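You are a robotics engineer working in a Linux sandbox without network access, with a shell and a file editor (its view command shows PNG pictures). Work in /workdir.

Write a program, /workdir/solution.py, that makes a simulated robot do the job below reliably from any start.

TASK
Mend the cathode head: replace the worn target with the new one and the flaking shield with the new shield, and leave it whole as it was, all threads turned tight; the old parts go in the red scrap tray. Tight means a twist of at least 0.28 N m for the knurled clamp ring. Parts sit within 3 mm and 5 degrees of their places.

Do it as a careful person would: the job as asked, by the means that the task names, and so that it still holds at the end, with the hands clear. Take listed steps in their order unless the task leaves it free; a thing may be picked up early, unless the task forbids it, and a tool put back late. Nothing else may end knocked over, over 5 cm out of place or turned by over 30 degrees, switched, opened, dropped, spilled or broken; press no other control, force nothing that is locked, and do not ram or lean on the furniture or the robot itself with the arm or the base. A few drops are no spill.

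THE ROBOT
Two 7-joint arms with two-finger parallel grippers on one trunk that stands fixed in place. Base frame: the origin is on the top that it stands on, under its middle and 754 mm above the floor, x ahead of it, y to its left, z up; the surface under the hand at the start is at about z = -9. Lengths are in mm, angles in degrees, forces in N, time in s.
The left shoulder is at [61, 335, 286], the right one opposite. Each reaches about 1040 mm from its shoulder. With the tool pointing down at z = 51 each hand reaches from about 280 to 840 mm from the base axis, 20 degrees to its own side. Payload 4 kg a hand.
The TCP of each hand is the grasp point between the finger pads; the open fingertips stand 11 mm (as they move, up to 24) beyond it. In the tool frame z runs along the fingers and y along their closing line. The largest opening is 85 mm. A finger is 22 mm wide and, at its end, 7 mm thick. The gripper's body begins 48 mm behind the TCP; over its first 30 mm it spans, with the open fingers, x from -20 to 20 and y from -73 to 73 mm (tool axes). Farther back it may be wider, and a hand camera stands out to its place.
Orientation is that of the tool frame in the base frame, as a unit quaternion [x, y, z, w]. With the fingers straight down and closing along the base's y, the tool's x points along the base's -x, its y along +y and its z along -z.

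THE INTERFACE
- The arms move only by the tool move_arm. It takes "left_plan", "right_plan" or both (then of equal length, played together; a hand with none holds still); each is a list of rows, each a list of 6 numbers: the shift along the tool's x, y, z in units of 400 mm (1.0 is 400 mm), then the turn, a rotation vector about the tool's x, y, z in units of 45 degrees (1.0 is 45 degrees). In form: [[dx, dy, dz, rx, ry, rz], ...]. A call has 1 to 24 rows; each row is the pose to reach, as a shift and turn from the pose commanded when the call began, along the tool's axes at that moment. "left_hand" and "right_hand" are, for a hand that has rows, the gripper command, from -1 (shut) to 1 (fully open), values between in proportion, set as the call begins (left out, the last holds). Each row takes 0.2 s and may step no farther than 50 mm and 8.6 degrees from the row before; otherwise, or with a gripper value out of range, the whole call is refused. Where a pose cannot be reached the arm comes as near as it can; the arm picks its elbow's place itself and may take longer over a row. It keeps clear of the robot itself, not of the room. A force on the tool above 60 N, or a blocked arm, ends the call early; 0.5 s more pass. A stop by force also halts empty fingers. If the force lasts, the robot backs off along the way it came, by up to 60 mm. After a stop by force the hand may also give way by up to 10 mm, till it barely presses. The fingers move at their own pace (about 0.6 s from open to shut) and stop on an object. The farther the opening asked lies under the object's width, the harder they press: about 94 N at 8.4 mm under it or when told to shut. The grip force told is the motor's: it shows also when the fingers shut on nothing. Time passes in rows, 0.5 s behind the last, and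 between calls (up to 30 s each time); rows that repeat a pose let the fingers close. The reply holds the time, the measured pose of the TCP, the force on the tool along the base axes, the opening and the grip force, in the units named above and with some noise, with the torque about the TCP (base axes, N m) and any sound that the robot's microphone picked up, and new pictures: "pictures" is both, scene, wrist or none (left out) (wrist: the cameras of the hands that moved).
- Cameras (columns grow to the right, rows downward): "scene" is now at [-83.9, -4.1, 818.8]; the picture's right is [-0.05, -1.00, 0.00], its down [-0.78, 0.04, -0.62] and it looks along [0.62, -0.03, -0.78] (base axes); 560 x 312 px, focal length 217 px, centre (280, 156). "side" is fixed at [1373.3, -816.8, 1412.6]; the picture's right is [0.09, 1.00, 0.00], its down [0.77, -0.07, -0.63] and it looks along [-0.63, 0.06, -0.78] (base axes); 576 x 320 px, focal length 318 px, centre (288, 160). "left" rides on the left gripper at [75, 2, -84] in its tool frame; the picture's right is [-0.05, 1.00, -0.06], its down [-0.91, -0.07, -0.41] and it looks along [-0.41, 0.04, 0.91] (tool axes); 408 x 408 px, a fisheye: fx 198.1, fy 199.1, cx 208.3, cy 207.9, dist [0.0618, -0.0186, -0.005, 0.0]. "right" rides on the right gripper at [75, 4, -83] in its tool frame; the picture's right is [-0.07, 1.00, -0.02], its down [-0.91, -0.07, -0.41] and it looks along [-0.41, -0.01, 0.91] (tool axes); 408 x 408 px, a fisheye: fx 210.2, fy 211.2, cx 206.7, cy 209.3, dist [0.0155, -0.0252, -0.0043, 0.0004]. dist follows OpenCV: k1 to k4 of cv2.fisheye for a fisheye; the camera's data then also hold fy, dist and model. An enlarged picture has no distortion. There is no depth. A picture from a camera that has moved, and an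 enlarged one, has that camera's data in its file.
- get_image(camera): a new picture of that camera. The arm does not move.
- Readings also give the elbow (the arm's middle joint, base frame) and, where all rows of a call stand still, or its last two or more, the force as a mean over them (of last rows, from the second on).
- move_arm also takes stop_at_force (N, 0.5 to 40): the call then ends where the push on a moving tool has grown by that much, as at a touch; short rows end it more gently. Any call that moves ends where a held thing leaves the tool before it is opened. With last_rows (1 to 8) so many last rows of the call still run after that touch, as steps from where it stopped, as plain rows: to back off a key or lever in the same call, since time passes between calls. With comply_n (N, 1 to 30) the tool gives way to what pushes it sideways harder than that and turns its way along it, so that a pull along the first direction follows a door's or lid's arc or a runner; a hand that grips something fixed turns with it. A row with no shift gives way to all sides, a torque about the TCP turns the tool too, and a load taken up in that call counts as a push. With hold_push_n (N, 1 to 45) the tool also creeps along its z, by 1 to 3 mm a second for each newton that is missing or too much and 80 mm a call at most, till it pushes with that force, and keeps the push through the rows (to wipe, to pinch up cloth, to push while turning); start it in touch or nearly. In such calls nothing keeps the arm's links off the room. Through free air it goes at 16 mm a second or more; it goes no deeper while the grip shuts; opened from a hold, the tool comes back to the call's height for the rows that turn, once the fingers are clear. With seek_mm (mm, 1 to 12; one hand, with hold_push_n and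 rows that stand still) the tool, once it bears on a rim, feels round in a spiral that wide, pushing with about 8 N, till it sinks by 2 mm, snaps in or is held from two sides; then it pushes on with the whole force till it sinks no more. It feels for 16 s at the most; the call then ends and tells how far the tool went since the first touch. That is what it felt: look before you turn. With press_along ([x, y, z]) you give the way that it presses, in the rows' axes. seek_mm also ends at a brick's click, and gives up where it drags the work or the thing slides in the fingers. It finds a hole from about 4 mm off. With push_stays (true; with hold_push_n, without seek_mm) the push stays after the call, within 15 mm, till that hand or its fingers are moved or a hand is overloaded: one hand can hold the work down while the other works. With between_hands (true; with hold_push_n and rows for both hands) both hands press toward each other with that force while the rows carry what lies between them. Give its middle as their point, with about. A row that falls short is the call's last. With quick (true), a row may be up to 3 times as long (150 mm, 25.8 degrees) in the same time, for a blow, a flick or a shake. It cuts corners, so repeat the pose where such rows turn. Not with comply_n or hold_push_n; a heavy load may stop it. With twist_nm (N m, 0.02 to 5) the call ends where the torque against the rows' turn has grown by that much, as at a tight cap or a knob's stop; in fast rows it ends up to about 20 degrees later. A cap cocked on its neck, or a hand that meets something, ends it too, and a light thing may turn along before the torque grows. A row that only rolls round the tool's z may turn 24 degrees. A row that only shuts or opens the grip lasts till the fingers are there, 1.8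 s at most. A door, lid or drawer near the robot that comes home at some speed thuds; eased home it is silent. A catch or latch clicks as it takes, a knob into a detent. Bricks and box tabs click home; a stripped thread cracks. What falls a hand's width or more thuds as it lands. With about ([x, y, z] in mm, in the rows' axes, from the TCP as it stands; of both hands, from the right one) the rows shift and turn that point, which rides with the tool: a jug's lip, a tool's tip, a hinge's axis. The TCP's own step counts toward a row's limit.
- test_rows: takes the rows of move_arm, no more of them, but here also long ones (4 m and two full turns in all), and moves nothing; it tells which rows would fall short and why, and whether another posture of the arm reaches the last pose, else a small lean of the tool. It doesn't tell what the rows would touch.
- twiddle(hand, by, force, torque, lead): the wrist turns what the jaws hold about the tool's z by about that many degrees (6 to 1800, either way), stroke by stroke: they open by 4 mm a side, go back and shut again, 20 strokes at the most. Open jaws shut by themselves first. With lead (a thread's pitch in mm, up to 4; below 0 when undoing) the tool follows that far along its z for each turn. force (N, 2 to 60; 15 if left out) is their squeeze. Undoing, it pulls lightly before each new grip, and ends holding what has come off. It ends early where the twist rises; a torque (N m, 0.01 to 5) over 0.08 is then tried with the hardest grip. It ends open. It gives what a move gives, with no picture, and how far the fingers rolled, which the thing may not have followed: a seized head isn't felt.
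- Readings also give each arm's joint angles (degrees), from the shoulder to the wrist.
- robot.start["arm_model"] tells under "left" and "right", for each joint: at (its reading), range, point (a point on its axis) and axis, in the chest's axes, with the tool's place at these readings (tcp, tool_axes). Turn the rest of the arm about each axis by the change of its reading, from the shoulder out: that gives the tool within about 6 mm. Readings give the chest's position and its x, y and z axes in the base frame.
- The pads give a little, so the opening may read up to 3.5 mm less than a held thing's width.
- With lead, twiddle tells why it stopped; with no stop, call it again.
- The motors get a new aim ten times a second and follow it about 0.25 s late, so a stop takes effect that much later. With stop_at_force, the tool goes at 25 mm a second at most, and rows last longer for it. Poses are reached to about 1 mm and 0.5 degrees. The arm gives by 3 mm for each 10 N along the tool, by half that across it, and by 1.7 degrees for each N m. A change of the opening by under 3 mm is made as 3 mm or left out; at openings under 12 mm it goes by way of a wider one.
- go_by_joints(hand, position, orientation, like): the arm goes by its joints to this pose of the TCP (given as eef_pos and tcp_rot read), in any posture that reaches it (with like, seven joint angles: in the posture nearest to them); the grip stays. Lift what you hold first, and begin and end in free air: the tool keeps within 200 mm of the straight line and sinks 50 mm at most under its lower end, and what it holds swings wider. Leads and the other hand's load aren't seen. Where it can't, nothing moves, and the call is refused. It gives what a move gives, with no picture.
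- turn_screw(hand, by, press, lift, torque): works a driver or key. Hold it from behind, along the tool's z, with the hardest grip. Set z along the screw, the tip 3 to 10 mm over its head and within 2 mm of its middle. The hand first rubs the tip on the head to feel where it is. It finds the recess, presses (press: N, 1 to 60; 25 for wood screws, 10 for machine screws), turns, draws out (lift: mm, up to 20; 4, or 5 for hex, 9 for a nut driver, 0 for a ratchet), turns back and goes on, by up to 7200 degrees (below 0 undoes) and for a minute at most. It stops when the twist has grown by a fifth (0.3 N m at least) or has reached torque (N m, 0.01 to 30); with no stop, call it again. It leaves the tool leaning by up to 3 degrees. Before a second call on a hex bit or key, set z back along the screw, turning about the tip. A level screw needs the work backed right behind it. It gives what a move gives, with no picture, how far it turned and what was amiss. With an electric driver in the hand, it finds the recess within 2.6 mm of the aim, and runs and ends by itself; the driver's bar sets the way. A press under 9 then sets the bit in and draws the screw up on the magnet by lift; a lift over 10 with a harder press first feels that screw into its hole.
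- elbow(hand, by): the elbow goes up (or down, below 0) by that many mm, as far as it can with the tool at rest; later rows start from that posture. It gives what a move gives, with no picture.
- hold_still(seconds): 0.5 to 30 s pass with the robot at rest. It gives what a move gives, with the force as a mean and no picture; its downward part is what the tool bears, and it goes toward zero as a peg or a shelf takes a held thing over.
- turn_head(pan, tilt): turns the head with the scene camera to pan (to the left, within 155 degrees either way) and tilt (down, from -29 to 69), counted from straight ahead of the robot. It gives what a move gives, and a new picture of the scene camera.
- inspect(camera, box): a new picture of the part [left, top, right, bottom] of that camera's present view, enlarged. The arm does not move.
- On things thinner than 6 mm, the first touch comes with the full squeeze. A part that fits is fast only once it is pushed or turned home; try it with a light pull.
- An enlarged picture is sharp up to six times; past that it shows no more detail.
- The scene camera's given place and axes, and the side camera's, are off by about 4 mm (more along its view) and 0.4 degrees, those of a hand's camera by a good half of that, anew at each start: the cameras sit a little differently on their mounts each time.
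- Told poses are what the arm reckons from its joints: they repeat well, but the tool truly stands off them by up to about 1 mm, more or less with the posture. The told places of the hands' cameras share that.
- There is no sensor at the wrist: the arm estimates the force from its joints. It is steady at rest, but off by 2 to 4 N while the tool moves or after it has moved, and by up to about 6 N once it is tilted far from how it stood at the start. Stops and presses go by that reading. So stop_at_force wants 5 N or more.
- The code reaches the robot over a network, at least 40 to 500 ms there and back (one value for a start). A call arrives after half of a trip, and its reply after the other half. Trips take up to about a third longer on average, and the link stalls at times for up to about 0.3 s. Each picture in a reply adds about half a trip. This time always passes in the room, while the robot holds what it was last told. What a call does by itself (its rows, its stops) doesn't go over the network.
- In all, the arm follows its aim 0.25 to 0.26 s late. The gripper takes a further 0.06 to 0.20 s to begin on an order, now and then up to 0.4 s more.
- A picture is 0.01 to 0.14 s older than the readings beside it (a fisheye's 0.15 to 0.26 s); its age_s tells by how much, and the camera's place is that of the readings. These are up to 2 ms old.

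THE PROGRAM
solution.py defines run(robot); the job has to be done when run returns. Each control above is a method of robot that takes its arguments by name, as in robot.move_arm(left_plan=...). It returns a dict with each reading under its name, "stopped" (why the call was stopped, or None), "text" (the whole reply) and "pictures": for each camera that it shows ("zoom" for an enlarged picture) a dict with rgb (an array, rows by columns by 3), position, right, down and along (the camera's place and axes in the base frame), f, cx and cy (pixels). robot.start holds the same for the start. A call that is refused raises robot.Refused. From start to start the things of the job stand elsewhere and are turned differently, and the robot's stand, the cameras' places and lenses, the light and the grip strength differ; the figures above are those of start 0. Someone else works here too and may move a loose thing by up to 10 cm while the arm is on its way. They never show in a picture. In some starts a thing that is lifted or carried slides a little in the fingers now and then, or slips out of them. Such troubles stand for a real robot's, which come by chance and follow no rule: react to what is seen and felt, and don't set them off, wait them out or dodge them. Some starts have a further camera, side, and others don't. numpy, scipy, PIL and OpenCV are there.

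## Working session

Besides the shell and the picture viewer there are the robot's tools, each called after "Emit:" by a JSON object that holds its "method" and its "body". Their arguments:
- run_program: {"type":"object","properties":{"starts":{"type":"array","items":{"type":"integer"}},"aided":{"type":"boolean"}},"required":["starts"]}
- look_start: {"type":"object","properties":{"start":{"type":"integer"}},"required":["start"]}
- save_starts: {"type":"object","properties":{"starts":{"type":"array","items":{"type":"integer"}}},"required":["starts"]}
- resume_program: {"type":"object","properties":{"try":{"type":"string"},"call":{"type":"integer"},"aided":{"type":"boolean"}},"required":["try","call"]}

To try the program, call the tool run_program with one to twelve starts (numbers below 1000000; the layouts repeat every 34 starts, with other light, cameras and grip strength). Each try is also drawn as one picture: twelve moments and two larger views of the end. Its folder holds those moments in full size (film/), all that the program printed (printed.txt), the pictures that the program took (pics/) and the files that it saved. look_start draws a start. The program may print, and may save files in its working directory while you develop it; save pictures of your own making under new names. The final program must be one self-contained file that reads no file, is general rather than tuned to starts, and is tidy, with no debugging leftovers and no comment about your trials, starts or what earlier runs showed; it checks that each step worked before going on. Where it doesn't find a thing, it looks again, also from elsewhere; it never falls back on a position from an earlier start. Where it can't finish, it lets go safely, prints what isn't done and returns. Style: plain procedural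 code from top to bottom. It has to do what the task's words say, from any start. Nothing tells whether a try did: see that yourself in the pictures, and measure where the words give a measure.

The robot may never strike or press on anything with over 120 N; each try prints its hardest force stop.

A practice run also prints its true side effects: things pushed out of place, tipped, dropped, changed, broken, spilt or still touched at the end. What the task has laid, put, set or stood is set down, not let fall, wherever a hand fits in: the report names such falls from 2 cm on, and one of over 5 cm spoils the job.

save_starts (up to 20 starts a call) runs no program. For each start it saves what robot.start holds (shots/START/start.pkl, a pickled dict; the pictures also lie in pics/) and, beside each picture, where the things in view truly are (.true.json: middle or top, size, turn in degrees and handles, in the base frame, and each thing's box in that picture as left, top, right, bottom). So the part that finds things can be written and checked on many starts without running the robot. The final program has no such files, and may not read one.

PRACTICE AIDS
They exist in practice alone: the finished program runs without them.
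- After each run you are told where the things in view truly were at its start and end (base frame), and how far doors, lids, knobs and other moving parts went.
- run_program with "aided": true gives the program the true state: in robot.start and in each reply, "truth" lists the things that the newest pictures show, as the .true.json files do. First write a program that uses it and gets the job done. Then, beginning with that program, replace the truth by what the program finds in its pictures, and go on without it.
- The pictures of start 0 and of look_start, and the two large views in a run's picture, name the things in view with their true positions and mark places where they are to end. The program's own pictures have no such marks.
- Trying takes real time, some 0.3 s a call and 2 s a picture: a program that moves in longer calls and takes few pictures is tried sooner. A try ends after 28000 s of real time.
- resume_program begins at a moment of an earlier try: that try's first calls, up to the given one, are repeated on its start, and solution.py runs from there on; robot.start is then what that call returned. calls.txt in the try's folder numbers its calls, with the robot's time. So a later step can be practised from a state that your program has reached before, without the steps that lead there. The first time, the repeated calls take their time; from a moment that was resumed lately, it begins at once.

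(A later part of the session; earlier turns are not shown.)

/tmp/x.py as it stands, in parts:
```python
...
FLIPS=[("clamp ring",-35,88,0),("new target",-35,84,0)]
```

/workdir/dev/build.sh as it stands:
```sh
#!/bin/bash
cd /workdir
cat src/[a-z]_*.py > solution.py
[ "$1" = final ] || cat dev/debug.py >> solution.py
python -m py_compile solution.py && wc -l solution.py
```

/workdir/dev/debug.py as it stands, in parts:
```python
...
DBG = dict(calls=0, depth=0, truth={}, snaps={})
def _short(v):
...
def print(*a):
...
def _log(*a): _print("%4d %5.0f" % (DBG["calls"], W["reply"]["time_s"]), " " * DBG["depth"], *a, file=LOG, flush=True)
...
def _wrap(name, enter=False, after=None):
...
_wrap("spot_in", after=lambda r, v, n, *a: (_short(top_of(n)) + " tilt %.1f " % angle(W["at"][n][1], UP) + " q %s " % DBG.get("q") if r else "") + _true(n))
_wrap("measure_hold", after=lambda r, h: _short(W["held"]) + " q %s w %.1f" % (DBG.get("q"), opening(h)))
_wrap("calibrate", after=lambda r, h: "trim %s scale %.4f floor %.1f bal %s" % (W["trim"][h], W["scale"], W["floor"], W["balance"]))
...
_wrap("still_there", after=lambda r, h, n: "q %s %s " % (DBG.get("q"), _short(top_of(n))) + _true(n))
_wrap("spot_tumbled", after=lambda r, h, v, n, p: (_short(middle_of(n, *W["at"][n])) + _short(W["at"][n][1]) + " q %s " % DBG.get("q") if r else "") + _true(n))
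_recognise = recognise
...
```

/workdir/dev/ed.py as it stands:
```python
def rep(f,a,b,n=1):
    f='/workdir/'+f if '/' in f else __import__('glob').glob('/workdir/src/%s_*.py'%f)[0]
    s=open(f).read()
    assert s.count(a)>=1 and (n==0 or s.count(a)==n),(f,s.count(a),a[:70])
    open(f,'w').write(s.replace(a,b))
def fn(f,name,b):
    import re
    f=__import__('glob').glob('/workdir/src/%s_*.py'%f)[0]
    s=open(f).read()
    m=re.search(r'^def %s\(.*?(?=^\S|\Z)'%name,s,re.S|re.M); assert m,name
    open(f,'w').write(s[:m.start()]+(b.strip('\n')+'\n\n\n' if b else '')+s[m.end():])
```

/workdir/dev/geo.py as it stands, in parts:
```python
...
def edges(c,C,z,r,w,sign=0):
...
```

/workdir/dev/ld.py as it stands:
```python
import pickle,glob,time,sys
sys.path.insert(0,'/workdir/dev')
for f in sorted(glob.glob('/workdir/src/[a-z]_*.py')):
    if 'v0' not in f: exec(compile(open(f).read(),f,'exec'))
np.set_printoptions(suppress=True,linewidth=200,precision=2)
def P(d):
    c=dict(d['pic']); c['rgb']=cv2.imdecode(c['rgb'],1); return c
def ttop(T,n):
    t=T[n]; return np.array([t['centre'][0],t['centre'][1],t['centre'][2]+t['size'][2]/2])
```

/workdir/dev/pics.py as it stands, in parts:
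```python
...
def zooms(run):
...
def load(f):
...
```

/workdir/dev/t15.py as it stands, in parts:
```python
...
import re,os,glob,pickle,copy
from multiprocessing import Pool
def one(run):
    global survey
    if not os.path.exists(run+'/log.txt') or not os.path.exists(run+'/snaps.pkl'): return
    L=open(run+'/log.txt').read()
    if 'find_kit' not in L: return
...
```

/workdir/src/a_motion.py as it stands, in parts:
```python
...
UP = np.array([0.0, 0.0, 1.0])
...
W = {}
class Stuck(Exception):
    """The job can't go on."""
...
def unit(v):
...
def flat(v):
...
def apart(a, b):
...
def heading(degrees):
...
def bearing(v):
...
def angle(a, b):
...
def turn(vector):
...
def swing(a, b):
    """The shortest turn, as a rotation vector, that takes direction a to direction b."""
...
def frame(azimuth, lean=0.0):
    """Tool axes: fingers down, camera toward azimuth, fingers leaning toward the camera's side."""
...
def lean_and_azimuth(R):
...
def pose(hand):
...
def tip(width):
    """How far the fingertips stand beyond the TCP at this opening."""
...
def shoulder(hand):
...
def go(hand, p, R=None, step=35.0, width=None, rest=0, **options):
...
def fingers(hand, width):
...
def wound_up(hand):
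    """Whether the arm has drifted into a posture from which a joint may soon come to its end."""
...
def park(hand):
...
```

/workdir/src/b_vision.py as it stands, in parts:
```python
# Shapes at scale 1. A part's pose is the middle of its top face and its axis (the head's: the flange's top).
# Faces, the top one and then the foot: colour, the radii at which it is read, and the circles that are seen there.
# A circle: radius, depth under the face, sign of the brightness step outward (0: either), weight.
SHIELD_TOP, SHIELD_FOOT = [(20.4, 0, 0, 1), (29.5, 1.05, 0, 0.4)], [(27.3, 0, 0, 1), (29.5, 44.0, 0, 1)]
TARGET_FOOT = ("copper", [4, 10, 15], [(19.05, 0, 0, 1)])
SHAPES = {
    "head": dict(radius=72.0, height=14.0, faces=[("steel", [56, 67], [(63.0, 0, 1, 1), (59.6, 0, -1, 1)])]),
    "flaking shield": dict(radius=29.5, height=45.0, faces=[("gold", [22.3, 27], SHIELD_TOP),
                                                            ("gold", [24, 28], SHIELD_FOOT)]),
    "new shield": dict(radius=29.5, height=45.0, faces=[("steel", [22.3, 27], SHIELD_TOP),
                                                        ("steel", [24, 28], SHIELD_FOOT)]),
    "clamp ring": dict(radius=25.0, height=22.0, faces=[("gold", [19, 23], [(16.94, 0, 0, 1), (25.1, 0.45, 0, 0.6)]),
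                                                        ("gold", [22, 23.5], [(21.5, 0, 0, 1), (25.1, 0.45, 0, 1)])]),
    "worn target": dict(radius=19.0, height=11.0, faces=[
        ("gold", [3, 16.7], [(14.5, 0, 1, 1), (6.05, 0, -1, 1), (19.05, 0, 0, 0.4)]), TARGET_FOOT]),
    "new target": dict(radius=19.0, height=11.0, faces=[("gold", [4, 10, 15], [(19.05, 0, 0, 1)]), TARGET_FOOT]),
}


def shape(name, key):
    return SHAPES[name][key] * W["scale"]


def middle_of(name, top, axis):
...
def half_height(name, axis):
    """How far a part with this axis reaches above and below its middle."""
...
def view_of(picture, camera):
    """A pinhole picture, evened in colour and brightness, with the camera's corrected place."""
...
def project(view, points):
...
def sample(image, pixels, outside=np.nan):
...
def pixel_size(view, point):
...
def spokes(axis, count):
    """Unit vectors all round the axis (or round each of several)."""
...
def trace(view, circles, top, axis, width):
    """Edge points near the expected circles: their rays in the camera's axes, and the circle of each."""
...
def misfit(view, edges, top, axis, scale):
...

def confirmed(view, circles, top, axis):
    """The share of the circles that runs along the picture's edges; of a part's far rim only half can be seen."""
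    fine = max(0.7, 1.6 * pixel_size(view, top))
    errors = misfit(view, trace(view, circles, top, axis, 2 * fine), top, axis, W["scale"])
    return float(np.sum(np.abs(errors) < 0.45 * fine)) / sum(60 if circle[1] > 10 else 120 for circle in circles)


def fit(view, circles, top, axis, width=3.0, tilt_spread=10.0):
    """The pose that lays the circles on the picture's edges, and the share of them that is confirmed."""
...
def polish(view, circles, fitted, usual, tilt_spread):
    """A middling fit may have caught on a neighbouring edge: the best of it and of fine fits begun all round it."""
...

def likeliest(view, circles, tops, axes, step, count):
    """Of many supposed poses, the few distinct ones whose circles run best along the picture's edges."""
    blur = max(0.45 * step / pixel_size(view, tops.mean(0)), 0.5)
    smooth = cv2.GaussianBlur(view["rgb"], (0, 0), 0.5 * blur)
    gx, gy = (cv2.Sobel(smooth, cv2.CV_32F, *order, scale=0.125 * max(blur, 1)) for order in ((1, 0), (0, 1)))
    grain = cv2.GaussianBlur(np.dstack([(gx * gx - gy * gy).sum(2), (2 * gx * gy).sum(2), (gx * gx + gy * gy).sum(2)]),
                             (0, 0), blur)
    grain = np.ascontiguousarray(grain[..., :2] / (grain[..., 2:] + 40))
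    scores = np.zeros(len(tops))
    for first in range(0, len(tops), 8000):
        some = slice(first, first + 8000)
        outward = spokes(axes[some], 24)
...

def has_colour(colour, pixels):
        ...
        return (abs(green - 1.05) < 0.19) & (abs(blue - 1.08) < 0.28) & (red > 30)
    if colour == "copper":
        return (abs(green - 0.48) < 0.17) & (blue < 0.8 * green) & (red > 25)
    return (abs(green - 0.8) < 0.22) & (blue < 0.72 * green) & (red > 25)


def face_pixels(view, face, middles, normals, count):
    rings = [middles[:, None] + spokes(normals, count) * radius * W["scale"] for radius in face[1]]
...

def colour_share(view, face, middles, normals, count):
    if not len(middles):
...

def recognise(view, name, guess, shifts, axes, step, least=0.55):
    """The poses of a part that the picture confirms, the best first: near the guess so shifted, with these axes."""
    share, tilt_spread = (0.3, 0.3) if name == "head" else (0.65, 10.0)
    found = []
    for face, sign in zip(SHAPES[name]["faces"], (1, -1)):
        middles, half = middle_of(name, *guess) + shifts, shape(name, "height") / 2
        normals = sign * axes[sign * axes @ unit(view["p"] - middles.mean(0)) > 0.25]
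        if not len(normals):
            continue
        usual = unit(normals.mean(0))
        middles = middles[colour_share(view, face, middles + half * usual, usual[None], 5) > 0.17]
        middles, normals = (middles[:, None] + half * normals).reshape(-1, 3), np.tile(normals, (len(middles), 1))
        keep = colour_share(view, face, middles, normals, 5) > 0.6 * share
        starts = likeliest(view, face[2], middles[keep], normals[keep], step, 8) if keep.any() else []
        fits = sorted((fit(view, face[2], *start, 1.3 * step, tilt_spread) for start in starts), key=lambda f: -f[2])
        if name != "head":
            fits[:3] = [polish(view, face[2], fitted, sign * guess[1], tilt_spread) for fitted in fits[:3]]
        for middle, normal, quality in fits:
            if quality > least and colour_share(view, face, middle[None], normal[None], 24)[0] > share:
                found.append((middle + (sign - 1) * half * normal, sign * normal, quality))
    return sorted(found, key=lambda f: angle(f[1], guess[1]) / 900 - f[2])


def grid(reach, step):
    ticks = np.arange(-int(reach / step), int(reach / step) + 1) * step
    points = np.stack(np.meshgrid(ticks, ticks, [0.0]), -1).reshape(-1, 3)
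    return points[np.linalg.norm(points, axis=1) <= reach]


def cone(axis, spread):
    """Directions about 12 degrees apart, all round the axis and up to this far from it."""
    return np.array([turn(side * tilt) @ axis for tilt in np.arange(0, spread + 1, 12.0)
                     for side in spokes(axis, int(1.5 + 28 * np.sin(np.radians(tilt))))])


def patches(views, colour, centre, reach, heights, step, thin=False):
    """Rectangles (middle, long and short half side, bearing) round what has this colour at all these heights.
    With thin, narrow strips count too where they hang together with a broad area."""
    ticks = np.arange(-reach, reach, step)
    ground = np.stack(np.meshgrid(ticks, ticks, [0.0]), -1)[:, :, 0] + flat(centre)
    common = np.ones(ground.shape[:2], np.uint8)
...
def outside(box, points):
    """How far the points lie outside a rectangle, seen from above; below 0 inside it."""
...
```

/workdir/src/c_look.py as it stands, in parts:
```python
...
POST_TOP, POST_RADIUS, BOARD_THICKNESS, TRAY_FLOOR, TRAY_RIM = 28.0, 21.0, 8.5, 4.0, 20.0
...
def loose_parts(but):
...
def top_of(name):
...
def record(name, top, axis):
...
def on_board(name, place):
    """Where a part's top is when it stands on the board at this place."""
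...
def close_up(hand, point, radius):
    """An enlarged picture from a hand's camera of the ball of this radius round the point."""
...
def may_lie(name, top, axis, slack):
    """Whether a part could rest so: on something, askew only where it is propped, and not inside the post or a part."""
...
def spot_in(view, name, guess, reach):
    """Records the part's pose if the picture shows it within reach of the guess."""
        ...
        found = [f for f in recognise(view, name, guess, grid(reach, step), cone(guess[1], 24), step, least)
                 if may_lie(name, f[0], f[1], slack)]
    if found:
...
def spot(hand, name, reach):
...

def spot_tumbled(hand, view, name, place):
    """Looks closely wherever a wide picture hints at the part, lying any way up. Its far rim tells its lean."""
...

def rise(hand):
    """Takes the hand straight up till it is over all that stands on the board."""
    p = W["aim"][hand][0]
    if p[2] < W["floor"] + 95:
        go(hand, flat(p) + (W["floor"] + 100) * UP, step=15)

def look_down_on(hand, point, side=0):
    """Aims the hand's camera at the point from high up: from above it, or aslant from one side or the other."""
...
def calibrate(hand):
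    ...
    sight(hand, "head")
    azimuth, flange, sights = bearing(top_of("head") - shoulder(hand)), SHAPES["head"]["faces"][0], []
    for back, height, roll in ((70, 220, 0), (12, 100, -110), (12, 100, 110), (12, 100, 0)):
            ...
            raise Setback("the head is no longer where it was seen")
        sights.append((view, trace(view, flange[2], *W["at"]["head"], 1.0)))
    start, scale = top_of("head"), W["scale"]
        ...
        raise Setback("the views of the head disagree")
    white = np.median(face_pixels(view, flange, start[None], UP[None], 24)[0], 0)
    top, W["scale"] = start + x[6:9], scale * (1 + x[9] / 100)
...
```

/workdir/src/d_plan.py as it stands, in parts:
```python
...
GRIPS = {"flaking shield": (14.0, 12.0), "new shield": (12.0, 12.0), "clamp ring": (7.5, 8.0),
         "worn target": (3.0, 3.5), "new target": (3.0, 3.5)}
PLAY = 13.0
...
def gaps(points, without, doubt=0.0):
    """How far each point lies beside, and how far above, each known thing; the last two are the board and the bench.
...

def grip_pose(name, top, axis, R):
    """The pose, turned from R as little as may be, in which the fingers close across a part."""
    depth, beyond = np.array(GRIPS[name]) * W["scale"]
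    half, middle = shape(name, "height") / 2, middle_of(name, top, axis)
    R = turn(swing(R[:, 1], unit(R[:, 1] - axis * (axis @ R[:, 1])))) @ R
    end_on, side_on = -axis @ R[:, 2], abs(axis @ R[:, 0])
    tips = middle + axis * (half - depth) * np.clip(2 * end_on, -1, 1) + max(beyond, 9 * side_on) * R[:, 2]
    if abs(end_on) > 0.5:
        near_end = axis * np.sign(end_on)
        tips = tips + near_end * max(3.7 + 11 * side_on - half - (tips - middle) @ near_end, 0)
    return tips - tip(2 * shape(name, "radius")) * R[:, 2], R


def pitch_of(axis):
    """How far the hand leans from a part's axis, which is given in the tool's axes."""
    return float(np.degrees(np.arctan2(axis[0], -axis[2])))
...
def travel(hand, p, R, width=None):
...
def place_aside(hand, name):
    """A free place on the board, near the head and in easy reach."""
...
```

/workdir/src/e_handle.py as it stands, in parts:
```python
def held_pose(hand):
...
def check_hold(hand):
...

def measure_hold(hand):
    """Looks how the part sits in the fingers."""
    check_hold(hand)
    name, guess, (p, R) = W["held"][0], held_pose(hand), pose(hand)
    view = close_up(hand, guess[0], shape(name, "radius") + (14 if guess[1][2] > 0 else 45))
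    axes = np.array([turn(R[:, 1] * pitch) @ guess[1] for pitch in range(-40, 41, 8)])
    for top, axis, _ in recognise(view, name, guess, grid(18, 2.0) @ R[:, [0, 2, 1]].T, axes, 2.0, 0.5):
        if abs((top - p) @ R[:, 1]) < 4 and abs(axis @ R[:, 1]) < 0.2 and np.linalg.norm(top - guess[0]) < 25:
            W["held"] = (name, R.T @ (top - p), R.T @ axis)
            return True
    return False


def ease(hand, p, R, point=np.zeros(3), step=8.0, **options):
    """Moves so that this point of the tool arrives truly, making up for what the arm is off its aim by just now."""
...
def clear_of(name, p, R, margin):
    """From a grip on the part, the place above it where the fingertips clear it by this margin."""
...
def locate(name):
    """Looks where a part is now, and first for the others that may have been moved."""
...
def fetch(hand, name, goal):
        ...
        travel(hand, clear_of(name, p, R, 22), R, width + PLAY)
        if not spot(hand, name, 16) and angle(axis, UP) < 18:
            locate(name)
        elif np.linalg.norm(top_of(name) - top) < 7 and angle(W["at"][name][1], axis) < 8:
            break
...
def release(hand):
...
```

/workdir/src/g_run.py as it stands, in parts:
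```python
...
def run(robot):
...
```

```bash
cd /workdir && python - <<'E'
import sys,re; sys.path.insert(0,'dev')
from ed import *
s=open('src/b_vision.py').read()
i=s.index('\n\ndef shape(')
s='''# Shapes at scale 1. A part's pose is the middle of its top face and its axis (the head's: the flange's top).
# Of the top face: its colour, the radii at which that is read, and the circles that are seen on it.
# A circle: radius, depth under the face, sign of the brightness step outward (0: either), weight.
# The bore is the inner radius at a hollow part's foot.
SHIELD = dict(radius=29.5, height=45.0, bore=27.3, probes=[22.3, 27], circles=[(20.4, 0, 0, 1), (29.5, 1.05, 0, 0.4)])
SHAPES = {
    "head": dict(radius=72.0, height=14.0, colour="steel", probes=[56, 67],
                 circles=[(63.0, 0, 1, 1), (59.6, 0, -1, 1)]),
    "flaking shield": dict(SHIELD, colour="gilt"),
    "new shield": dict(SHIELD, colour="steel"),
    "clamp ring": dict(radius=25.0, height=22.0, bore=21.5, colour="gold", probes=[19, 23],
                       circles=[(16.94, 0, 0, 1), (25.1, 0.45, 0, 0.6)]),
    "worn target": dict(radius=19.0, height=11.0, colour="gilt", probes=[3, 16.7],
                        circles=[(14.5, 0, 1, 1), (6.05, 0, -1, 1), (19.05, 0, 0, 0.4)]),
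    "new target": dict(radius=19.0, height=11.0, colour="gold", probes=[4, 10, 15], circles=[(19.05, 0, 0, 1)]),
}
'''+s[i:]
open('src/b_vision.py','w').write(s)
fn('b','confirmed','''
def confirmed(view, circles, top, axis):
    """The share of the circles that runs along the picture's edges."""
    fine = max(0.7, 1.6 * pixel_size(view, top))
    errors = misfit(view, trace(view, circles, top, axis, 2 * fine), top, axis, W["scale"])
    return float(np.sum(np.abs(errors) < 0.45 * fine)) / (120 * len(circles))
''')
fn('b','likeliest','''
def grain_of(view, point, step):
    """Which way the picture's edges run, and how clearly, blurred to suit a search in such steps near the point."""
    blur = max(0.45 * step / pixel_size(view, point), 0.5)
    smooth = cv2.GaussianBlur(view["rgb"], (0, 0), 0.5 * blur)
    gx, gy = (cv2.Sobel(smooth, cv2.CV_32F, *order, scale=0.125 * max(blur, 1)) for order in ((1, 0), (0, 1)))
    grain = np.dstack([(gx * gx - gy * gy).sum(2), (2 * gx * gy).sum(2), (gx * gx + gy * gy).sum(2)])
    grain = cv2.GaussianBlur(grain, (0, 0), blur)
    return np.ascontiguousarray(grain[..., :2] / (grain[..., 2:] + 40))


def agreement(view, grain, loops):
    """How well each point of these closed loops runs along the picture's edges."""
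    pixels = project(view, loops)
    along = np.roll(pixels, 1, 1) - np.roll(pixels, -1, 1)
    u, v, seen = along[..., 0], along[..., 1], sample(grain, pixels, 0)
    return ((v * v - u * u) * seen[..., 0] - 2 * u * v * seen[..., 1]) / (u * u + v * v + 1e-9)


def in_lots(function, places, axes):
    return np.concatenate([function(places[k:k + 8000], axes[k:k + 8000]) for k in range(0, len(places), 8000)])


def best_few(scores, places, axes, step, count):
    """The best poses that differ clearly from each other."""
    chosen = []
    while len(chosen) < count and scores.max() > 0.08:
        k = scores.argmax()
        chosen.append((places[k], axes[k]))
        scores[(np.linalg.norm(places - places[k], axis=1) < 5 * step) & (np.abs(axes @ axes[k]) > 0.96)] = -1
    return chosen


def likeliest(view, circles, tops, axes, step):
    """Of many supposed poses, the few whose circles run best along the picture's edges."""
    grain = grain_of(view, tops.mean(0), step)

    def scores(tops, axes):
        loops = [tops[:, None] + (spokes(axes, 24) * c[0] - axes[:, None] * c[1]) * W["scale"] for c in circles]
        return np.mean([agreement(view, grain, loop) for loop in loops], (0, 2))

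    return best_few(in_lots(scores, tops, axes), tops, axes, step, 8)
''')
rep('b','''    if colour == "copper":
        return (abs(green - 0.48) < 0.17) & (blue < 0.8 * green) & (red > 25)
''','''    if colour == "gold":
        return (abs(green - 0.9) < 0.3) & (blue < green * green / 1.3) & (red > 25)
''')
fn('b','face_pixels','''
def face_pixels(view, name, tops, axes, count):
    rings = [tops[:, None] + spokes(axes, count) * radius * W["scale"] for radius in SHAPES[name]["probes"]]
    pixels = project(view, np.concatenate(rings, 1))
    return np.concatenate([sample(view["rgb"], pixels[k:k + 30000], 0) for k in range(0, len(pixels), 30000)])
''')
fn('b','colour_share','''
def colour_share(view, name, tops, axes, count):
    if not len(tops):
        return np.zeros(0)
    return has_colour(SHAPES[name]["colour"], face_pixels(view, name, tops, axes, count)).mean(1)


def shows_bore(view, name, face, normal):
    return "bore" in SHAPES[name] and confirmed(view, [(SHAPES[name]["bore"], 0, 0, 1)], face, normal) > 0.5
''')
fn('b','recognise','''
def recognise(view, name, guess, shifts, axes, step, least=0.55):
    """The poses in which the picture shows a part's top, the best first: near the guess so shifted, with these axes."""
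    share, tilt_spread = (0.3, 0.3) if name == "head" else (0.65, 10.0)
    middles, half, circles = middle_of(name, *guess) + shifts, shape(name, "height") / 2, SHAPES[name]["circles"]
    axes = axes[axes @ unit(view["p"] - middles.mean(0)) > 0.25]
    middles = middles[colour_share(view, name, middles + half * guess[1], guess[1][None], 5) > 0.17]
    tops, axes = (middles[:, None] + half * axes).reshape(-1, 3), np.tile(axes, (len(middles), 1))
    keep = colour_share(view, name, tops, axes, 5) > 0.6 * share
    starts = likeliest(view, circles, tops[keep], axes[keep], step) if keep.any() else []
    fits = sorted((fit(view, circles, *start, 1.3 * step, tilt_spread) for start in starts), key=lambda f: -f[2])
    if name != "head":
        fits[:3] = [polish(view, circles, fitted, guess[1], tilt_spread) for fitted in fits[:3]]
    found = [f for f in fits if f[2] > least and colour_share(view, name, f[0][None], f[1][None], 24)[0] > share]
    return sorted(found, key=lambda f: angle(f[1], guess[1]) / 900 - f[2])


def outline_scores(views, name, middles, axes, step):
    """For each pose of a part, how well its near rim and the visible half of its far rim fit all the pictures."""
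    grains = [grain_of(view, middles.mean(0), step) for view in views]

    def scores(middles, axes):
        outward, total = spokes(axes, 24), 0
        waist = middles[:, None] + outward * shape(name, "radius")
        for view, grain in zip(views, grains):
            rays = (view["p"] - middles)[:, None]
            to_near = axes[:, None] * np.copysign(shape(name, "height") / 2, (axes[:, None] * rays).sum(2))[..., None]
            total += agreement(view, grain, waist + to_near).sum(1)
            total += (agreement(view, grain, waist - to_near) * ((outward * rays).sum(2) > 0)).sum(1)
        return total / (36 * len(views))

    return in_lots(scores, middles, axes)


def fit_outline(views, name, middle, axis):
    """The score, the middle and the axis (either way round) of the pose near this one that fits all the pictures."""
    scatter = np.random.default_rng(0).normal(size=(2, 1500, 3))
    for step in (4.0, 3.0, 2.0, 1.4, 1.0, 0.6):
        middles, axes = middle + step * scatter[0], axis + step * scatter[1] / shape(name, "radius")
        axes /= np.linalg.norm(axes, axis=1, keepdims=True)
        scores = outline_scores(views, name, middles, axes, max(step, 1.4))
        middle, axis = middles[scores.argmax()], axes[scores.argmax()]
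    return scores.max(), middle, axis
''')
rep('c','''    azimuth, flange, sights = bearing(top_of("head") - shoulder(hand)), SHAPES["head"]["faces"][0], []''','''    azimuth, sights = bearing(top_of("head") - shoulder(hand)), []''')
rep('c','trace(view, flange[2], ','trace(view, SHAPES["head"]["circles"], ')
rep('c','face_pixels(view, flange, ','face_pixels(view, "head", ')
fn('c','spot_tumbled','''
def resting_poses(views, name, place):
    """The likeliest poses of a part that rests near the place, any way up, on whatever is there."""
    def dropped(places, axes):
        rim = spokes(axes, 12) * shape(name, "radius")
        ends = axes[:, None] * shape(name, "height") / 2
        beside, above = gaps((places[:, None] + np.hstack([rim + ends, rim - ends])).reshape(-1, 3), name)
        return places - np.where(beside < 0, above, np.inf).min(0).reshape(-1, 24).min(1)[:, None] * UP

    places, axes = flat(place) + grid(170, 4.0), cone(UP, 96)
    places, axes = np.repeat(places, len(axes), 0), np.tile(axes, (len(places), 1))
    middles = in_lots(dropped, places, axes)
    starts = best_few(outline_scores(views, name, middles, axes, 4.0), middles, axes, 4.0, 16)
    return sorted((fit_outline(views, name, *start) for start in starts), key=lambda f: -f[0])
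''')
fn('d','grip_pose','''
def grip_pose(name, top, axis, R):
    """The pose, turned from R as little as may be, in which the fingers close across a part and end short of its foot."""
    depth, beyond = np.array(GRIPS[name]) * W["scale"]
    half, middle = shape(name, "height") / 2, middle_of(name, top, axis)
    R = turn(swing(R[:, 1], unit(R[:, 1] - axis * (axis @ R[:, 1])))) @ R
    end_on, side_on = -axis @ R[:, 2], abs(axis @ R[:, 0])
    tips = middle + axis * (half - depth) * np.clip(2 * end_on, -1, 1) + max(beyond, 9 * side_on) * R[:, 2]
    if abs(end_on) > 0.5:
        near_end = axis * np.sign(end_on)
        too_deep = max((3.7 if end_on > 0 else 2.2) + 11 * side_on - half - (tips - middle) @ near_end, 0)
        slide = min(2 * too_deep, 4)
        tips = tips + np.copysign(slide, R[:, 0] @ near_end) * R[:, 0] + (too_deep - slide * side_on) * near_end
    return tips - tip(2 * shape(name, "radius")) * R[:, 2], R
''')
E
cat > dev/t17.py <<'E'
exec(open('/workdir/dev/ld.py').read())
from pics import zooms,load
def test(run0,snap,run,calls,name,place,hand):
    S=pickle.load(open(f'/workdir/runs/{run0}/snaps.pkl','rb')); W.clear(); W.update(S[snap]); W['unseen']=set(); Z=zooms('/workdir/runs/'+run)
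    vs=[view_of(load(Z[c]),hand) for c in calls]; t=time.time()
    F=resting_poses(vs,name,np.array(place+[0.0]))
    print(run,calls,name,'floor %.1f'%W['floor'],'t %.0f'%(time.time()-t))
    seen=[]
    for s,m,a in F:
        if all(np.linalg.norm(m-x)>3 for x in seen) and len(seen)<5: print('   %.2f'%s,m.round(1),a.round(2)); seen.append(m)
test('037_start85',141,'037_start85',(160,164),'new target',[634,56],'left')
test('037_start85',141,'037_start85',(264,268,271),'new target',[476,107],'left')
test('037_start85',141,'037_start85',(276,278,281),'new target',[456,59],'left')
test('037_start85',141,'037_start85',(276,278,281),'clamp ring',[456,59],'left')
test('037_start85',141,'037_start85',(276,278,281),'new shield',[456,59],'left')
E
python dev/t17.py; grep "175 ->" runs/037_start85/log.txt | awk '$1>298{print $1,$7,$8}' | tr '\n' ';'
```

```text
037_start85 (160, 164) new target floor 3.5 t 15
   0.81 [508.8  90.   20.9] [ 0.24 -0.09  0.97]
   0.79 [515.7  87.3  20.2] [-0.29  0.09  0.95]
   0.76 [726.2 101.1  15.7] [0.97 0.22 0.14]
   0.76 [604.2  75.4  20.2] [-0.96 -0.26  0.09]
   0.74 [722.9 108.4  22.8] [0.95 0.26 0.16]
037_start85 (264, 268, 271) new target floor 3.5 t 18
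   0.84 [470.5 -64.9  40.4] [-0.01  0.04  1.  ]
   0.75 [562.5  61.2  18.6] [-0.07  0.03  1.  ]
   0.75 [553.4  64.8  23.5] [0.13 0.01 0.99]
037_start85 (276, 278, 281) new target floor 3.5 t 18
   0.81 [471.4 -65.   37.9] [-0.04  0.06  1.  ]
   0.76 [561.7  66.3  19.1] [-0.12 -0.05  0.99]
037_start85 (276, 278, 281) clamp ring floor 3.5 t 18
   0.83 [559.4  63.6   9.6] [-0.02  0.01  1.  ]
   0.45 [523.2 206.3  30.4] [-0.11  0.91  0.41]
   0.44 [501.7 204.   32.2] [-0.1   0.91  0.41]
   0.44 [542.4 207.   31.9] [-0.07  0.92  0.39]
037_start85 (276, 278, 281) new shield floor 3.5 t 18
   0.57 [471.4 -65.1  22.8] [0.01 0.06 1.  ]
   0.44 [336.7  -8.1  21. ] [-0.96 -0.08  0.28]
   0.43 [337.  -32.1  15.2] [-0.95 -0.09  0.29]
   0.43 [332.8  21.9  15.8] [-0.95 -0.1   0.29]
   0.43 [332.7  35.6  19.5] [-0.95 -0.1   0.29]
300 [695.39 79.26;304 [695.39 79.26;309 [695.39 79.26;312 [ 476.33;314 [ 476.33;316 [ 476.33;318 [675.29 318.42;323 [675.29 318.42;325 [675.29 318.42;338 [711.98 342.15;340 [711.98 342.15;342 [711.98 342.15;344 [675.29 318.42;346 [675.29 318.42;348 [675.29 318.42;350 [914.45 338.51;352 [914.45 338.51;354 [914.45 338.51;356 [695.39 79.26;361 [695.39 79.26;366 [695.39 79.26;369 [436.14 298.32;371 [436.14 298.32;373 [436.14 298.32;375 [934.55 99.36;380 [934.55 99.36;385 [934.55 99.36;390 [456.23 59.16;392 [456.23 59.16;395 [456.23 59.16;399 [ 715.49;402 [ 715.49;404 [ 715.49;407 [ 954.64;410 [ 954.64;413 [ 954.64;415 [ 476.33;417 [ 476.33;419 [ 476.33;
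```

```bash
cd /workdir && python dev/pics.py 037_85 264 268 271 164 276 278 281 325
```

```text
(no output)
```

View /workdir/dev/m.png

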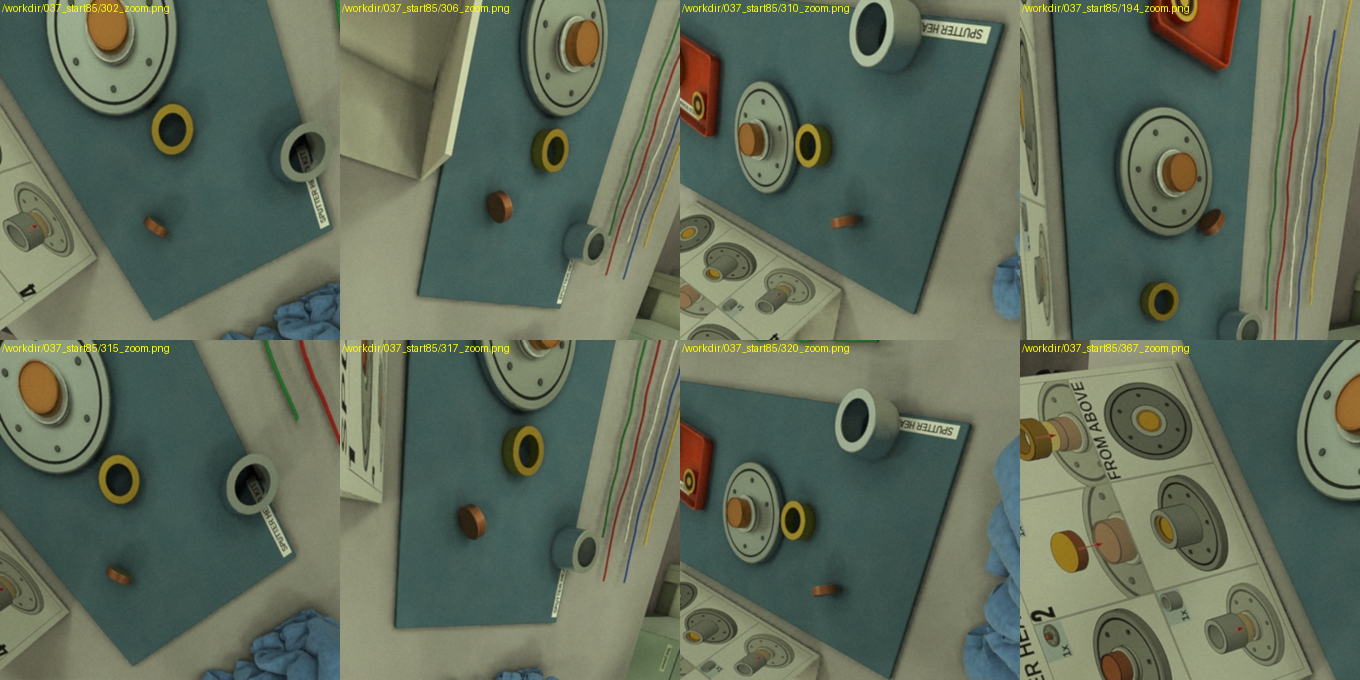

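```bash
cd /workdir && python - <<'E'
import sys,re; sys.path.insert(0,'dev')
from ed import *
rep('b','''    if colour == "gold":
''','''    if colour == "warm":
        return (abs(green - 0.82) < 0.38) & (blue < 0.88)
    if colour == "gold":
''')
fn('b','outline_scores','''
def body_share(views, name, middles, axes):
    """For each pose of a part, how much of its body has the part's colour in all the pictures."""
    colour = "steel" if SHAPES[name]["colour"] == "steel" else "warm"
    return np.mean([has_colour(colour, face_pixels(view, name, middles, axes, 5)) for view in views], (0, 2))


def body_scores(views, name, middles, axes, step):
    """For each pose of a part, how well its colour, its near rim and half of its far rim fit all the pictures."""
    grains = [grain_of(view, middles.mean(0), step) for view in views]

    def scores(middles, axes):
        outward, total = spokes(axes, 24), 0
        waist = middles[:, None] + outward * shape(name, "radius")
        for view, grain in zip(views, grains):
            rays = (view["p"] - middles)[:, None]
            to_near = axes[:, None] * np.copysign(shape(name, "height") / 2, (axes[:, None] * rays).sum(2))[..., None]
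            total += agreement(view, grain, waist + to_near).sum(1)
            total += (agreement(view, grain, waist - to_near) * ((outward * rays).sum(2) > 0)).sum(1)
        return total / (36 * len(views)) * (0.4 + 0.6 * body_share(views, name, middles, axes))

    return in_lots(scores, middles, axes)
''')
rep('b','scores = outline_scores(','scores = body_scores(')
rep('b','def fit_outline(','def fit_body(')
fn('c','may_lie','''
def has_room(name, middles):
    """For each of these places of a part's middle, whether it is clear of the post and of the other parts."""
    taken = [middle_of(other, *W["at"][other]) for other in loose_parts(name)]
    taken += [top_of(other) for other in loose_parts(name)]
    if "target" in name:
        taken += [top_of("head") + height * UP for height in (-10, 6)]
    return np.all([np.linalg.norm(middles - place, axis=1) > 22 * W["scale"] for place in taken], 0)


def may_stand(name, top, axis, slack):
    """Whether a part could stand so: on something, and much askew only on the head or the tray."""
    middle = middle_of(name, top, axis)
    from_head, by_tray = apart(middle, top_of("head")), outside(W["tray"], middle) < 25
    over = middle[2] - half_height(name, axis) - W["floor"]
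    highest = 58 if from_head < 45 else 20 if from_head < 100 or by_tray else 0
    level = angle(axis, UP) < (45 if highest else 24)
    return level and -BOARD_THICKNESS - 9 - slack < over < highest + slack and np.all(has_room(name, middle[None]))
''')
rep('c','if may_lie(name, f[0], f[1], slack)','if may_stand(name, f[0], f[1], slack) and not shows_bore(view, name, *f[:2])')
rep('c','''    starts = best_few(outline_scores(views, name, middles, axes, 4.0), middles, axes, 4.0, 16)
    return sorted((fit_outline(views, name, *start) for start in starts), key=lambda f: -f[0])''','''    starts = best_few(body_scores(views, name, middles, axes, 4.0) * has_room(name, middles), middles, axes, 4.0, 24)
    fits = [fit_body(views, name, *start) for start in starts]
    return sorted((f for f in fits if np.all(has_room(name, f[1][None]))), key=lambda f: -f[0])''')
E
cat >> dev/t17.py <<'E'
test('037_start85',141,'037_start85',(300,304,309),'new target',[695,79],'left')
test('037_start85',141,'037_start85',(318,323,325),'new target',[675,318],'left')
test('037_start85',141,'037_start85',(318,323,325),'new shield',[675,318],'left')
test('037_start85',141,'037_start85',(375,380,385),'new target',[934,99],'left')
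test('037_start85',141,'037_start85',(375,380,385),'worn target',[934,99],'left')
test('037_start85',141,'037_start85',(375,380,385),'flaking shield',[934,99],'left')
E
sed -i 's/len(seen)<5/len(seen)<3/' dev/t17.py; python dev/t17.py
```

```text
037_start85 (160, 164) new target floor 3.5 t 19
   0.66 [618.4  15.8  18.6] [-0.57 -0.82  0.01]
   0.57 [665.4  84.6  63.1] [ 0.21 -0.71  0.67]
   0.56 [664.   88.8  68.1] [ 0.21 -0.71  0.67]
037_start85 (264, 268, 271) new target floor 3.5 t 24
   0.59 [562.4  60.9  19.5] [-0.08  0.03  1.  ]
   0.58 [553.5  65.9  24. ] [ 0.13 -0.03  0.99]
   0.57 [469.1 125.1  19.2] [-0.53  0.85  0.  ]
037_start85 (276, 278, 281) new target floor 3.5 t 24
   0.55 [562.6  66.2  19.3] [-0.13 -0.06  0.99]
   0.55 [561.2  67.3  22.2] [-0.38 -0.03  0.92]
   0.54 [563.8  60.8  17.2] [-0.12  0.19  0.97]
037_start85 (276, 278, 281) clamp ring floor 3.5 t 23
   0.83 [559.6  63.2   9.3] [-0.02  0.01  1.  ]
   0.43 [557.   63.8  27.8] [0.54 0.2  0.82]
037_start85 (276, 278, 281) new shield floor 3.5 t 23
   0.48 [472.2 -65.2  23. ] [-0.02  0.07  1.  ]
   0.42 [337.  -33.2  13.8] [-0.96 -0.08  0.28]
   0.41 [334.5  -4.9  14.4] [-0.95 -0.08  0.29]
037_start85 (300, 304, 309) new target floor 3.5 t 25
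   0.52 [554.2  66.3  24.1] [ 0.19 -0.1   0.98]
   0.50 [561.7  60.7  21.8] [-0.35  0.24  0.91]
   0.50 [562.9  60.3  18.4] [-0.05  0.04  1.  ]
037_start85 (318, 323, 325) new target floor 3.5 t 23
   0.36 [709.8 339.9  25. ] [0.15 0.99 0.05]
   0.34 [850.2 317.5  10.3] [ 0.06 -0.98  0.18]
   0.33 [848.2 315.5  12.6] [ 0.06 -0.96  0.27]
037_start85 (318, 323, 325) new shield floor 3.5 t 22
   0.40 [705.1 310.3  27.6] [-0.18 -0.98  0.07]
   0.39 [711.5 300.4  32.6] [ 0.04 -0.76  0.64]
   0.38 [620.  464.4  29. ] [-0.19  0.9   0.4 ]
037_start85 (375, 380, 385) new target floor 3.5 t 23
   0.61 [792.2  56.8  17.8] [ 0.95 -0.08  0.29]
   0.59 [792.8  83.2  24.1] [ 0.95 -0.09  0.29]
   0.58 [795.2  99.8  20.7] [ 0.95 -0.09  0.29]
037_start85 (375, 380, 385) worn target floor 3.5 t 22
   0.82 [838.   86.4  13.3] [ 0.07 -0.1   0.99]
   0.58 [792.9  83.6  24.3] [ 0.95 -0.09  0.3 ]
   0.57 [791.1  60.6  22.9] [ 0.95 -0.09  0.3 ]
037_start85 (375, 380, 385) flaking shield floor 3.5 t 22
   0.43 [925.4  50.2  26.7] [ 0.02 -0.04  1.  ]
   0.41 [819.9  82.6  24.5] [ 0.95 -0.11  0.3 ]
   0.41 [820.9  75.8  23.4] [ 0.93 -0.17  0.32]
```

```bash
cd /workdir && python - <<'E'
import sys,re; sys.path.insert(0,'dev')
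from ed import *
fn('b','body_share','')
fn('b','body_scores','''
def body_scores(views, name, middles, axes, step):
    """For each pose of a part, how well its rims, its flanks and its colour fit all the pictures."""
    grains = [grain_of(view, middles.mean(0), step) for view in views]
    radius, half = shape(name, "radius"), shape(name, "height") / 2
    colour = "steel" if SHAPES[name]["colour"] == "steel" else "warm"

    def in_view(view, grain, middles, axes):
        share = has_colour(colour, face_pixels(view, name, middles, axes, 5)).mean(1)
        outward, middles, axes = radius * spokes(axes, 24), middles[:, None], axes[:, None]
        rays = view["p"] - middles
        near, aside = axes * np.copysign(half, (axes * rays).sum(2, keepdims=True)), np.cross(axes, rays)
        aside *= radius / np.linalg.norm(aside, axis=2, keepdims=True)
        rims = agreement(view, grain, middles + outward + near)
        rims += agreement(view, grain, middles + outward - near) * ((outward * rays).sum(2) > 0)
        flanks = [agreement(view, grain, middles + side * aside + near * [[-0.6], [0], [0.6]]) for side in (1, -1)]
        return (0.6 * rims.sum(1) / 36 + 0.4 * np.mean(flanks, (0, 2))) * (0.4 + 0.6 * share)

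    return in_lots(lambda *poses: np.mean([in_view(*pair, *poses) for pair in zip(views, grains)], 0), middles, axes)
''')
rep('b','max(step, 1.4)','max(step, 2.0)')
s=open('dev/t17.py').read()
s=s.replace("    print(run,calls,name,'floor %.1f'%W['floor'],'t %.0f'%(time.time()-t))\n","    out='%s %s %s t%.0f'%(run[-2:],calls,name,time.time()-t)\n").replace("print('   %.2f'%s,m.round(1),a.round(2)); seen.append(m)","out+=' | %.2f %s%s'%(s,m.round().astype(int),a.round(1) if not seen else ''); seen.append(m)\n    return out\nT=[]")
s=re.sub(r"^test\((.*)\)$",r"T.append((\1))",s,flags=re.M)
s+="from multiprocessing import Pool\ncv2.setNumThreads(1)\nwith Pool(4) as p:\n    for r in p.starmap(test,T): print(r)\n"
open('dev/t17.py','w').write(s)
E
nproc; time python dev/t17.py
```

```text
2
85 (160, 164) new target t70 | 0.64 [619  16  19][-0.6 -0.8  0. ] | 0.51 [619  17  15]
85 (264, 268, 271) new target t83 | 0.59 [563  60  20][-0.2  0.   1. ] | 0.58 [553  66  26] | 0.57 [469 126  20]
85 (276, 278, 281) new target t86 | 0.58 [563  66  19][ 0.7 -0.2 -0.7] | 0.58 [565  63  16] | 0.56 [554  66  24]
85 (276, 278, 281) clamp ring t84 | 0.78 [559  63  10][0.  0.1 1. ] | 0.70 [560  64   7]
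85 (276, 278, 281) new shield t64 | 0.46 [472 -65  24][-0.   0.1  1. ] | 0.35 [628  92  44] | 0.35 [618 102  45]
85 (300, 304, 309) new target t69 | 0.53 [554  66  24][ 0.2 -0.1  1. ] | 0.53 [562  59  21] | 0.51 [563  62  21]
85 (318, 323, 325) new target t67 | 0.32 [823 370  21][-0.1 -0.1  1. ] | 0.31 [823 370  17] | 0.30 [838 307  19]
85 (318, 323, 325) new shield t64 | 0.37 [707 472   2][0.  0.3 0.9] | 0.36 [822 288  16] | 0.35 [821 289  19]
85 (375, 380, 385) new target t57
85 (375, 380, 385) worn target t47 | 0.84 [838  87  13][-0.1  0.1  1. ] | 0.76 [841  86   5]
85 (375, 380, 385) flaking shield t48 | 0.39 [925  50  28][ 0. -0.  1.] | 0.32 [815  85  39] | 0.30 [820  90  32]
real	3m19.549s
user	6m27.080s
sys	0m5.880s
```

```bash
cd /workdir && python - <<'E'
import sys,re; sys.path.insert(0,'dev')
from ed import *
fn('c','resting_poses','''
def resting_poses(views, name, place):
    """The few likeliest poses, as middle and axis, of a part that rests any way up on whatever is near the place."""
    def dropped(places, axes):
        rim, ends = spokes(axes, 12) * shape(name, "radius"), axes[:, None] * shape(name, "height") / 2
        beside, above = gaps((places[:, None] + np.hstack([rim + ends, rim - ends])).reshape(-1, 3), name)
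        return places - np.where(beside < 0, above, np.inf).min(0).reshape(-1, 24).min(1)[:, None] * UP

    places, axes = flat(place) + grid(170, 4.0), cone(UP, 96)
    places, axes = np.repeat(places, len(axes), 0), np.tile(axes, (len(places), 1))
    middles = in_lots(dropped, places, axes)
    starts = best_few(body_scores(views, name, middles, axes, 4.0) * has_room(name, middles), middles, axes, 4.0, 24)
    fits = [fit_body(views, name, *start) for start in starts]
    poses = []
    for score, middle, axis in sorted(fits, key=lambda f: -f[0]):
        if score > 0.3 and np.all(has_room(name, middle[None])) and all(apart(middle, f[0]) > 25 for f in poses):
            poses.append((middle, axis))
    return poses[:3]
''')
rep('c','''    rise(hand)
    outward = bearing(point - shoulder(hand))
''','''    rise(hand)
    if wound_up(hand):
        park(hand)
    outward = bearing(point - shoulder(hand))
''')
fn('c','sight','''
def three_views(hand, point, radius):
    views = []
    for side in (1, 0, -1):
        look_down_on(hand, point, side)
        views.append(close_up(hand, point, radius))
    return views


def search(hand, name, place):
    """Records the pose of a part that lies near the place, any way up, if close pictures from three sides agree."""
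    half = shape(name, "height") / 2
    for hint in resting_poses(three_views(hand, place, 195), name, place):
        views = three_views(hand, hint[0], 70)
        score, middle, axis = fit_body(views, name, *hint)
        view = max(views, key=lambda view: abs(axis @ unit(view["p"] - middle)))
        axis = axis * np.sign(axis @ (view["p"] - middle))
        face = middle + half * axis
        if score > 0.4:
            if not any(np.linalg.norm(f[0] - face) < 15 and not shows_bore(view, name, *f[:2])
                       for f in recognise(view, name, (face, axis), grid(2, 1.5), axis[None], 1.5)):
                axis = -axis
            record(name, middle + half * axis, axis)
            return True
    return False


def sight(hand, name):
    """Finds a thing from high up: standing near where it was last seen, or else anywhere on or round the board."""
    board, places = W["board"], []
    if name in W["at"]:
        top, axis = W["at"][name]
        look_down_on(hand, top)
        if axis[2] > 0.7 and (spot(hand, name, 40) or spot(hand, name, 130)):
            return
        places = [flat(top)]
    places += [board["middle"] + along * heading(board["bearing"]) + across * heading(board["bearing"] + 90)
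               for along in (0, -240, 240) for across in (0, -240, 240)]
    for place in sorted(places, key=lambda place: apart(place, places[0])):
        top = on_board(name, place)
        if name == "head":
            look_down_on(hand, top)
            if spot_in(close_up(hand, top, 250), name, (top, UP), 175) and spot(hand, name, 20):
                return
        elif search(hand, name, top):
            return
    raise Stuck(f"the {name} is nowhere to be seen")
''')
rep('e','''        if not spot(hand, name, 16) and angle(axis, UP) < 18:
            locate(name)
        elif''','''        if angle(axis, UP) < 24 and not spot(hand, name, 16):
            locate(name)
        elif''')
fn('e','measure_hold','''
def measure_hold(hand):
    """Looks how the part sits in the fingers, where its top shows."""
    check_hold(hand)
    name, guess, (p, R) = W["held"][0], held_pose(hand), pose(hand)
    view = close_up(hand, guess[0], shape(name, "radius") + 14)
    axes = np.array([turn(R[:, 1] * pitch) @ guess[1] for pitch in range(-40, 41, 8)])
    for top, axis, _ in recognise(view, name, guess, grid(18, 2.0) @ R[:, [0, 2, 1]].T, axes, 2.0, 0.5):
        between = abs((top - p) @ R[:, 1]) < 4 and abs(axis @ R[:, 1]) < 0.2
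        if between and np.linalg.norm(top - guess[0]) < 25 and angle(axis, guess[1]) < 45:
            W["held"] = (name, R.T @ (top - p), R.T @ axis)
            return True
    return False
''')
rep('dev/debug.py','''_wrap("spot_tumbled", after=lambda r, h, v, n, p:''','''_wrap("resting_poses", after=lambda *a: "")
_fit_body = fit_body
def fit_body(*a):
    r = _fit_body(*a); DBG["body"] = r; return r
_wrap("search", after=lambda r, h, n, p: _short(DBG.get("body")) +''')
E
cat > dev/x_flip.py <<'E'
def flip(hand, name, lean0, lean1, roll):
    _, p, R = 0, *grip_pose(name, *W["at"][name], frame((bearing(top_of(name) - shoulder(hand)) + roll) if abs(W["at"][name][1][2]) > 0.5 else bearing(-W["at"][name][1]), lean0))
    top, axis = W["at"][name]
    az = lean_and_azimuth(R)[1]
    width = 2 * shape(name, "radius")
    travel(hand, clear_of(name, p, R, 22), R, width + PLAY)
    go(hand, p, R, step=4, stop_at_force=8)
    fingers(hand, width - 6)
    p, R = pose(hand)
    W["held"] = (name, R.T @ (top - p), R.T @ axis)
    place = place_aside(hand, name)
    go(hand, p + 70 * UP, step=10)
    R = frame(az, lean1)
    p = flat(place) + (W["floor"] + half_height(name, R @ W["held"][2])) * UP - R @ middle_of(name, *W["held"][1:])
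    go(hand, p + 90 * UP, R)
    go(hand, p + 10 * UP, R, step=10)
    go(hand, p - 5 * UP, R, step=3, stop_at_force=6)
    release(hand)
    _log("FLIPPED", name, _short(W["at"][name]))
    sight(hand, name)
_begin2 = begin
def begin(robot):
    _begin2(robot)
    DBG["depth"] += 1
    for a in FLIPS:
        if W["at"][a[0]][1][2] > 0.7: locate(a[0])
        flip(W["hand"], *a)
    DBG["depth"] -= 1
def tighten_ring(): raise Stuck("end of test")
E
(cat dev/x_flip.py; echo 'FLIPS=[("clamp ring",-33,57,0),("new target",-33,57,20),("clamp ring",-33,57,0),("new target",-33,57,0)]') > dev/x.py
python dev/resume.py 037_start85 -1; python dev/resume.py 037_start88 -1
```

```text
{0: 1, 11: 2, 26: 3, 55: 4, 112: 5, 141: 6}
{0: 1, 11: 2, 26: 3, 55: 4, 119: 5, 145: 6, 165: 7, 185: 8, 232: 9, 253: 10, 263: 11, 268: 12}
```

```bash
cd /workdir && python dev/resume.py 037_start88 145 dev/x.py
```

```text
1548 solution.py
```

Emit:
{"method": "resume_program", "body": {"try": "037_start88", "call": 145, "aided": true}}

```text
start 88: the program ran to its end; ended at 1640 s after 464 calls; force stops 0; side effects: none; picture: runs/038_start88/film.png
truly, at the start (base frame, mm): cathode head middle [696.0, 38.0, 25.0], turned -23.0 degrees; new target middle [601.0, -121.0, 10.0], turned -116.0 degrees; knurled clamp ring middle [696.0, 38.0, 45.0], turned -23.0 degrees; new shield middle [458.0, -98.0, 26.0], turned 13.0 degrees; worn target middle [696.0, 38.0, 48.0], turned -23.0 degrees; flaking shield middle [696.0, 38.0, 39.0], turned -23.0 degrees; scrap tray top [887.0, -77.0, 9.0], turned 0.0 degrees; sputter leaflet middle [684.0, 268.0, 136.0], turned -2.0 degrees; blue lab t-shirt middle [180.0, -45.0, 41.0], its own corners (two of the hem,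 then the upper outer ends) [[274.0, -40.0, 1.0], [169.0, -63.0, -1.0], [265.0, 82.0, 10.0], [247.0, -107.0, -1.0]], the middle of its top edge [71.0, -9.0, 3.0], 12% lying open; sputter head kit board middle [691.0, -6.0, 2.0], turned -2.0 degrees
truly, at the end (base frame, mm): cathode head middle [558.0, 11.0, 39.0], turned -21.0 degrees; new target middle [564.0, 11.0, 61.0], turned 24.0 degrees; knurled clamp ring middle [518.0, 22.0, 15.0], turned 36.0 degrees; new shield middle [458.0, -98.0, 26.0], turned 13.0 degrees; worn target middle [846.0, -57.0, 15.0], turned -39.0 degrees; flaking shield middle [922.0, -89.0, 30.0], turned -23.0 degrees; scrap tray top [887.0, -77.0, 9.0], turned 0.0 degrees
Trying again: the new target is not in the fingers
Trying again: the new target is not in the fingers
Trying again: the new target is not in the fingers
Trying again: the new target does not sit in its place
Stopped because the clamp ring is nowhere to be seen. Not done: putting the new target in; putting the clamp ring on; tightening the clamp ring; putting the new shield on; pressing the new shield home; a last look at the flaking shield; a last look at the worn target
```

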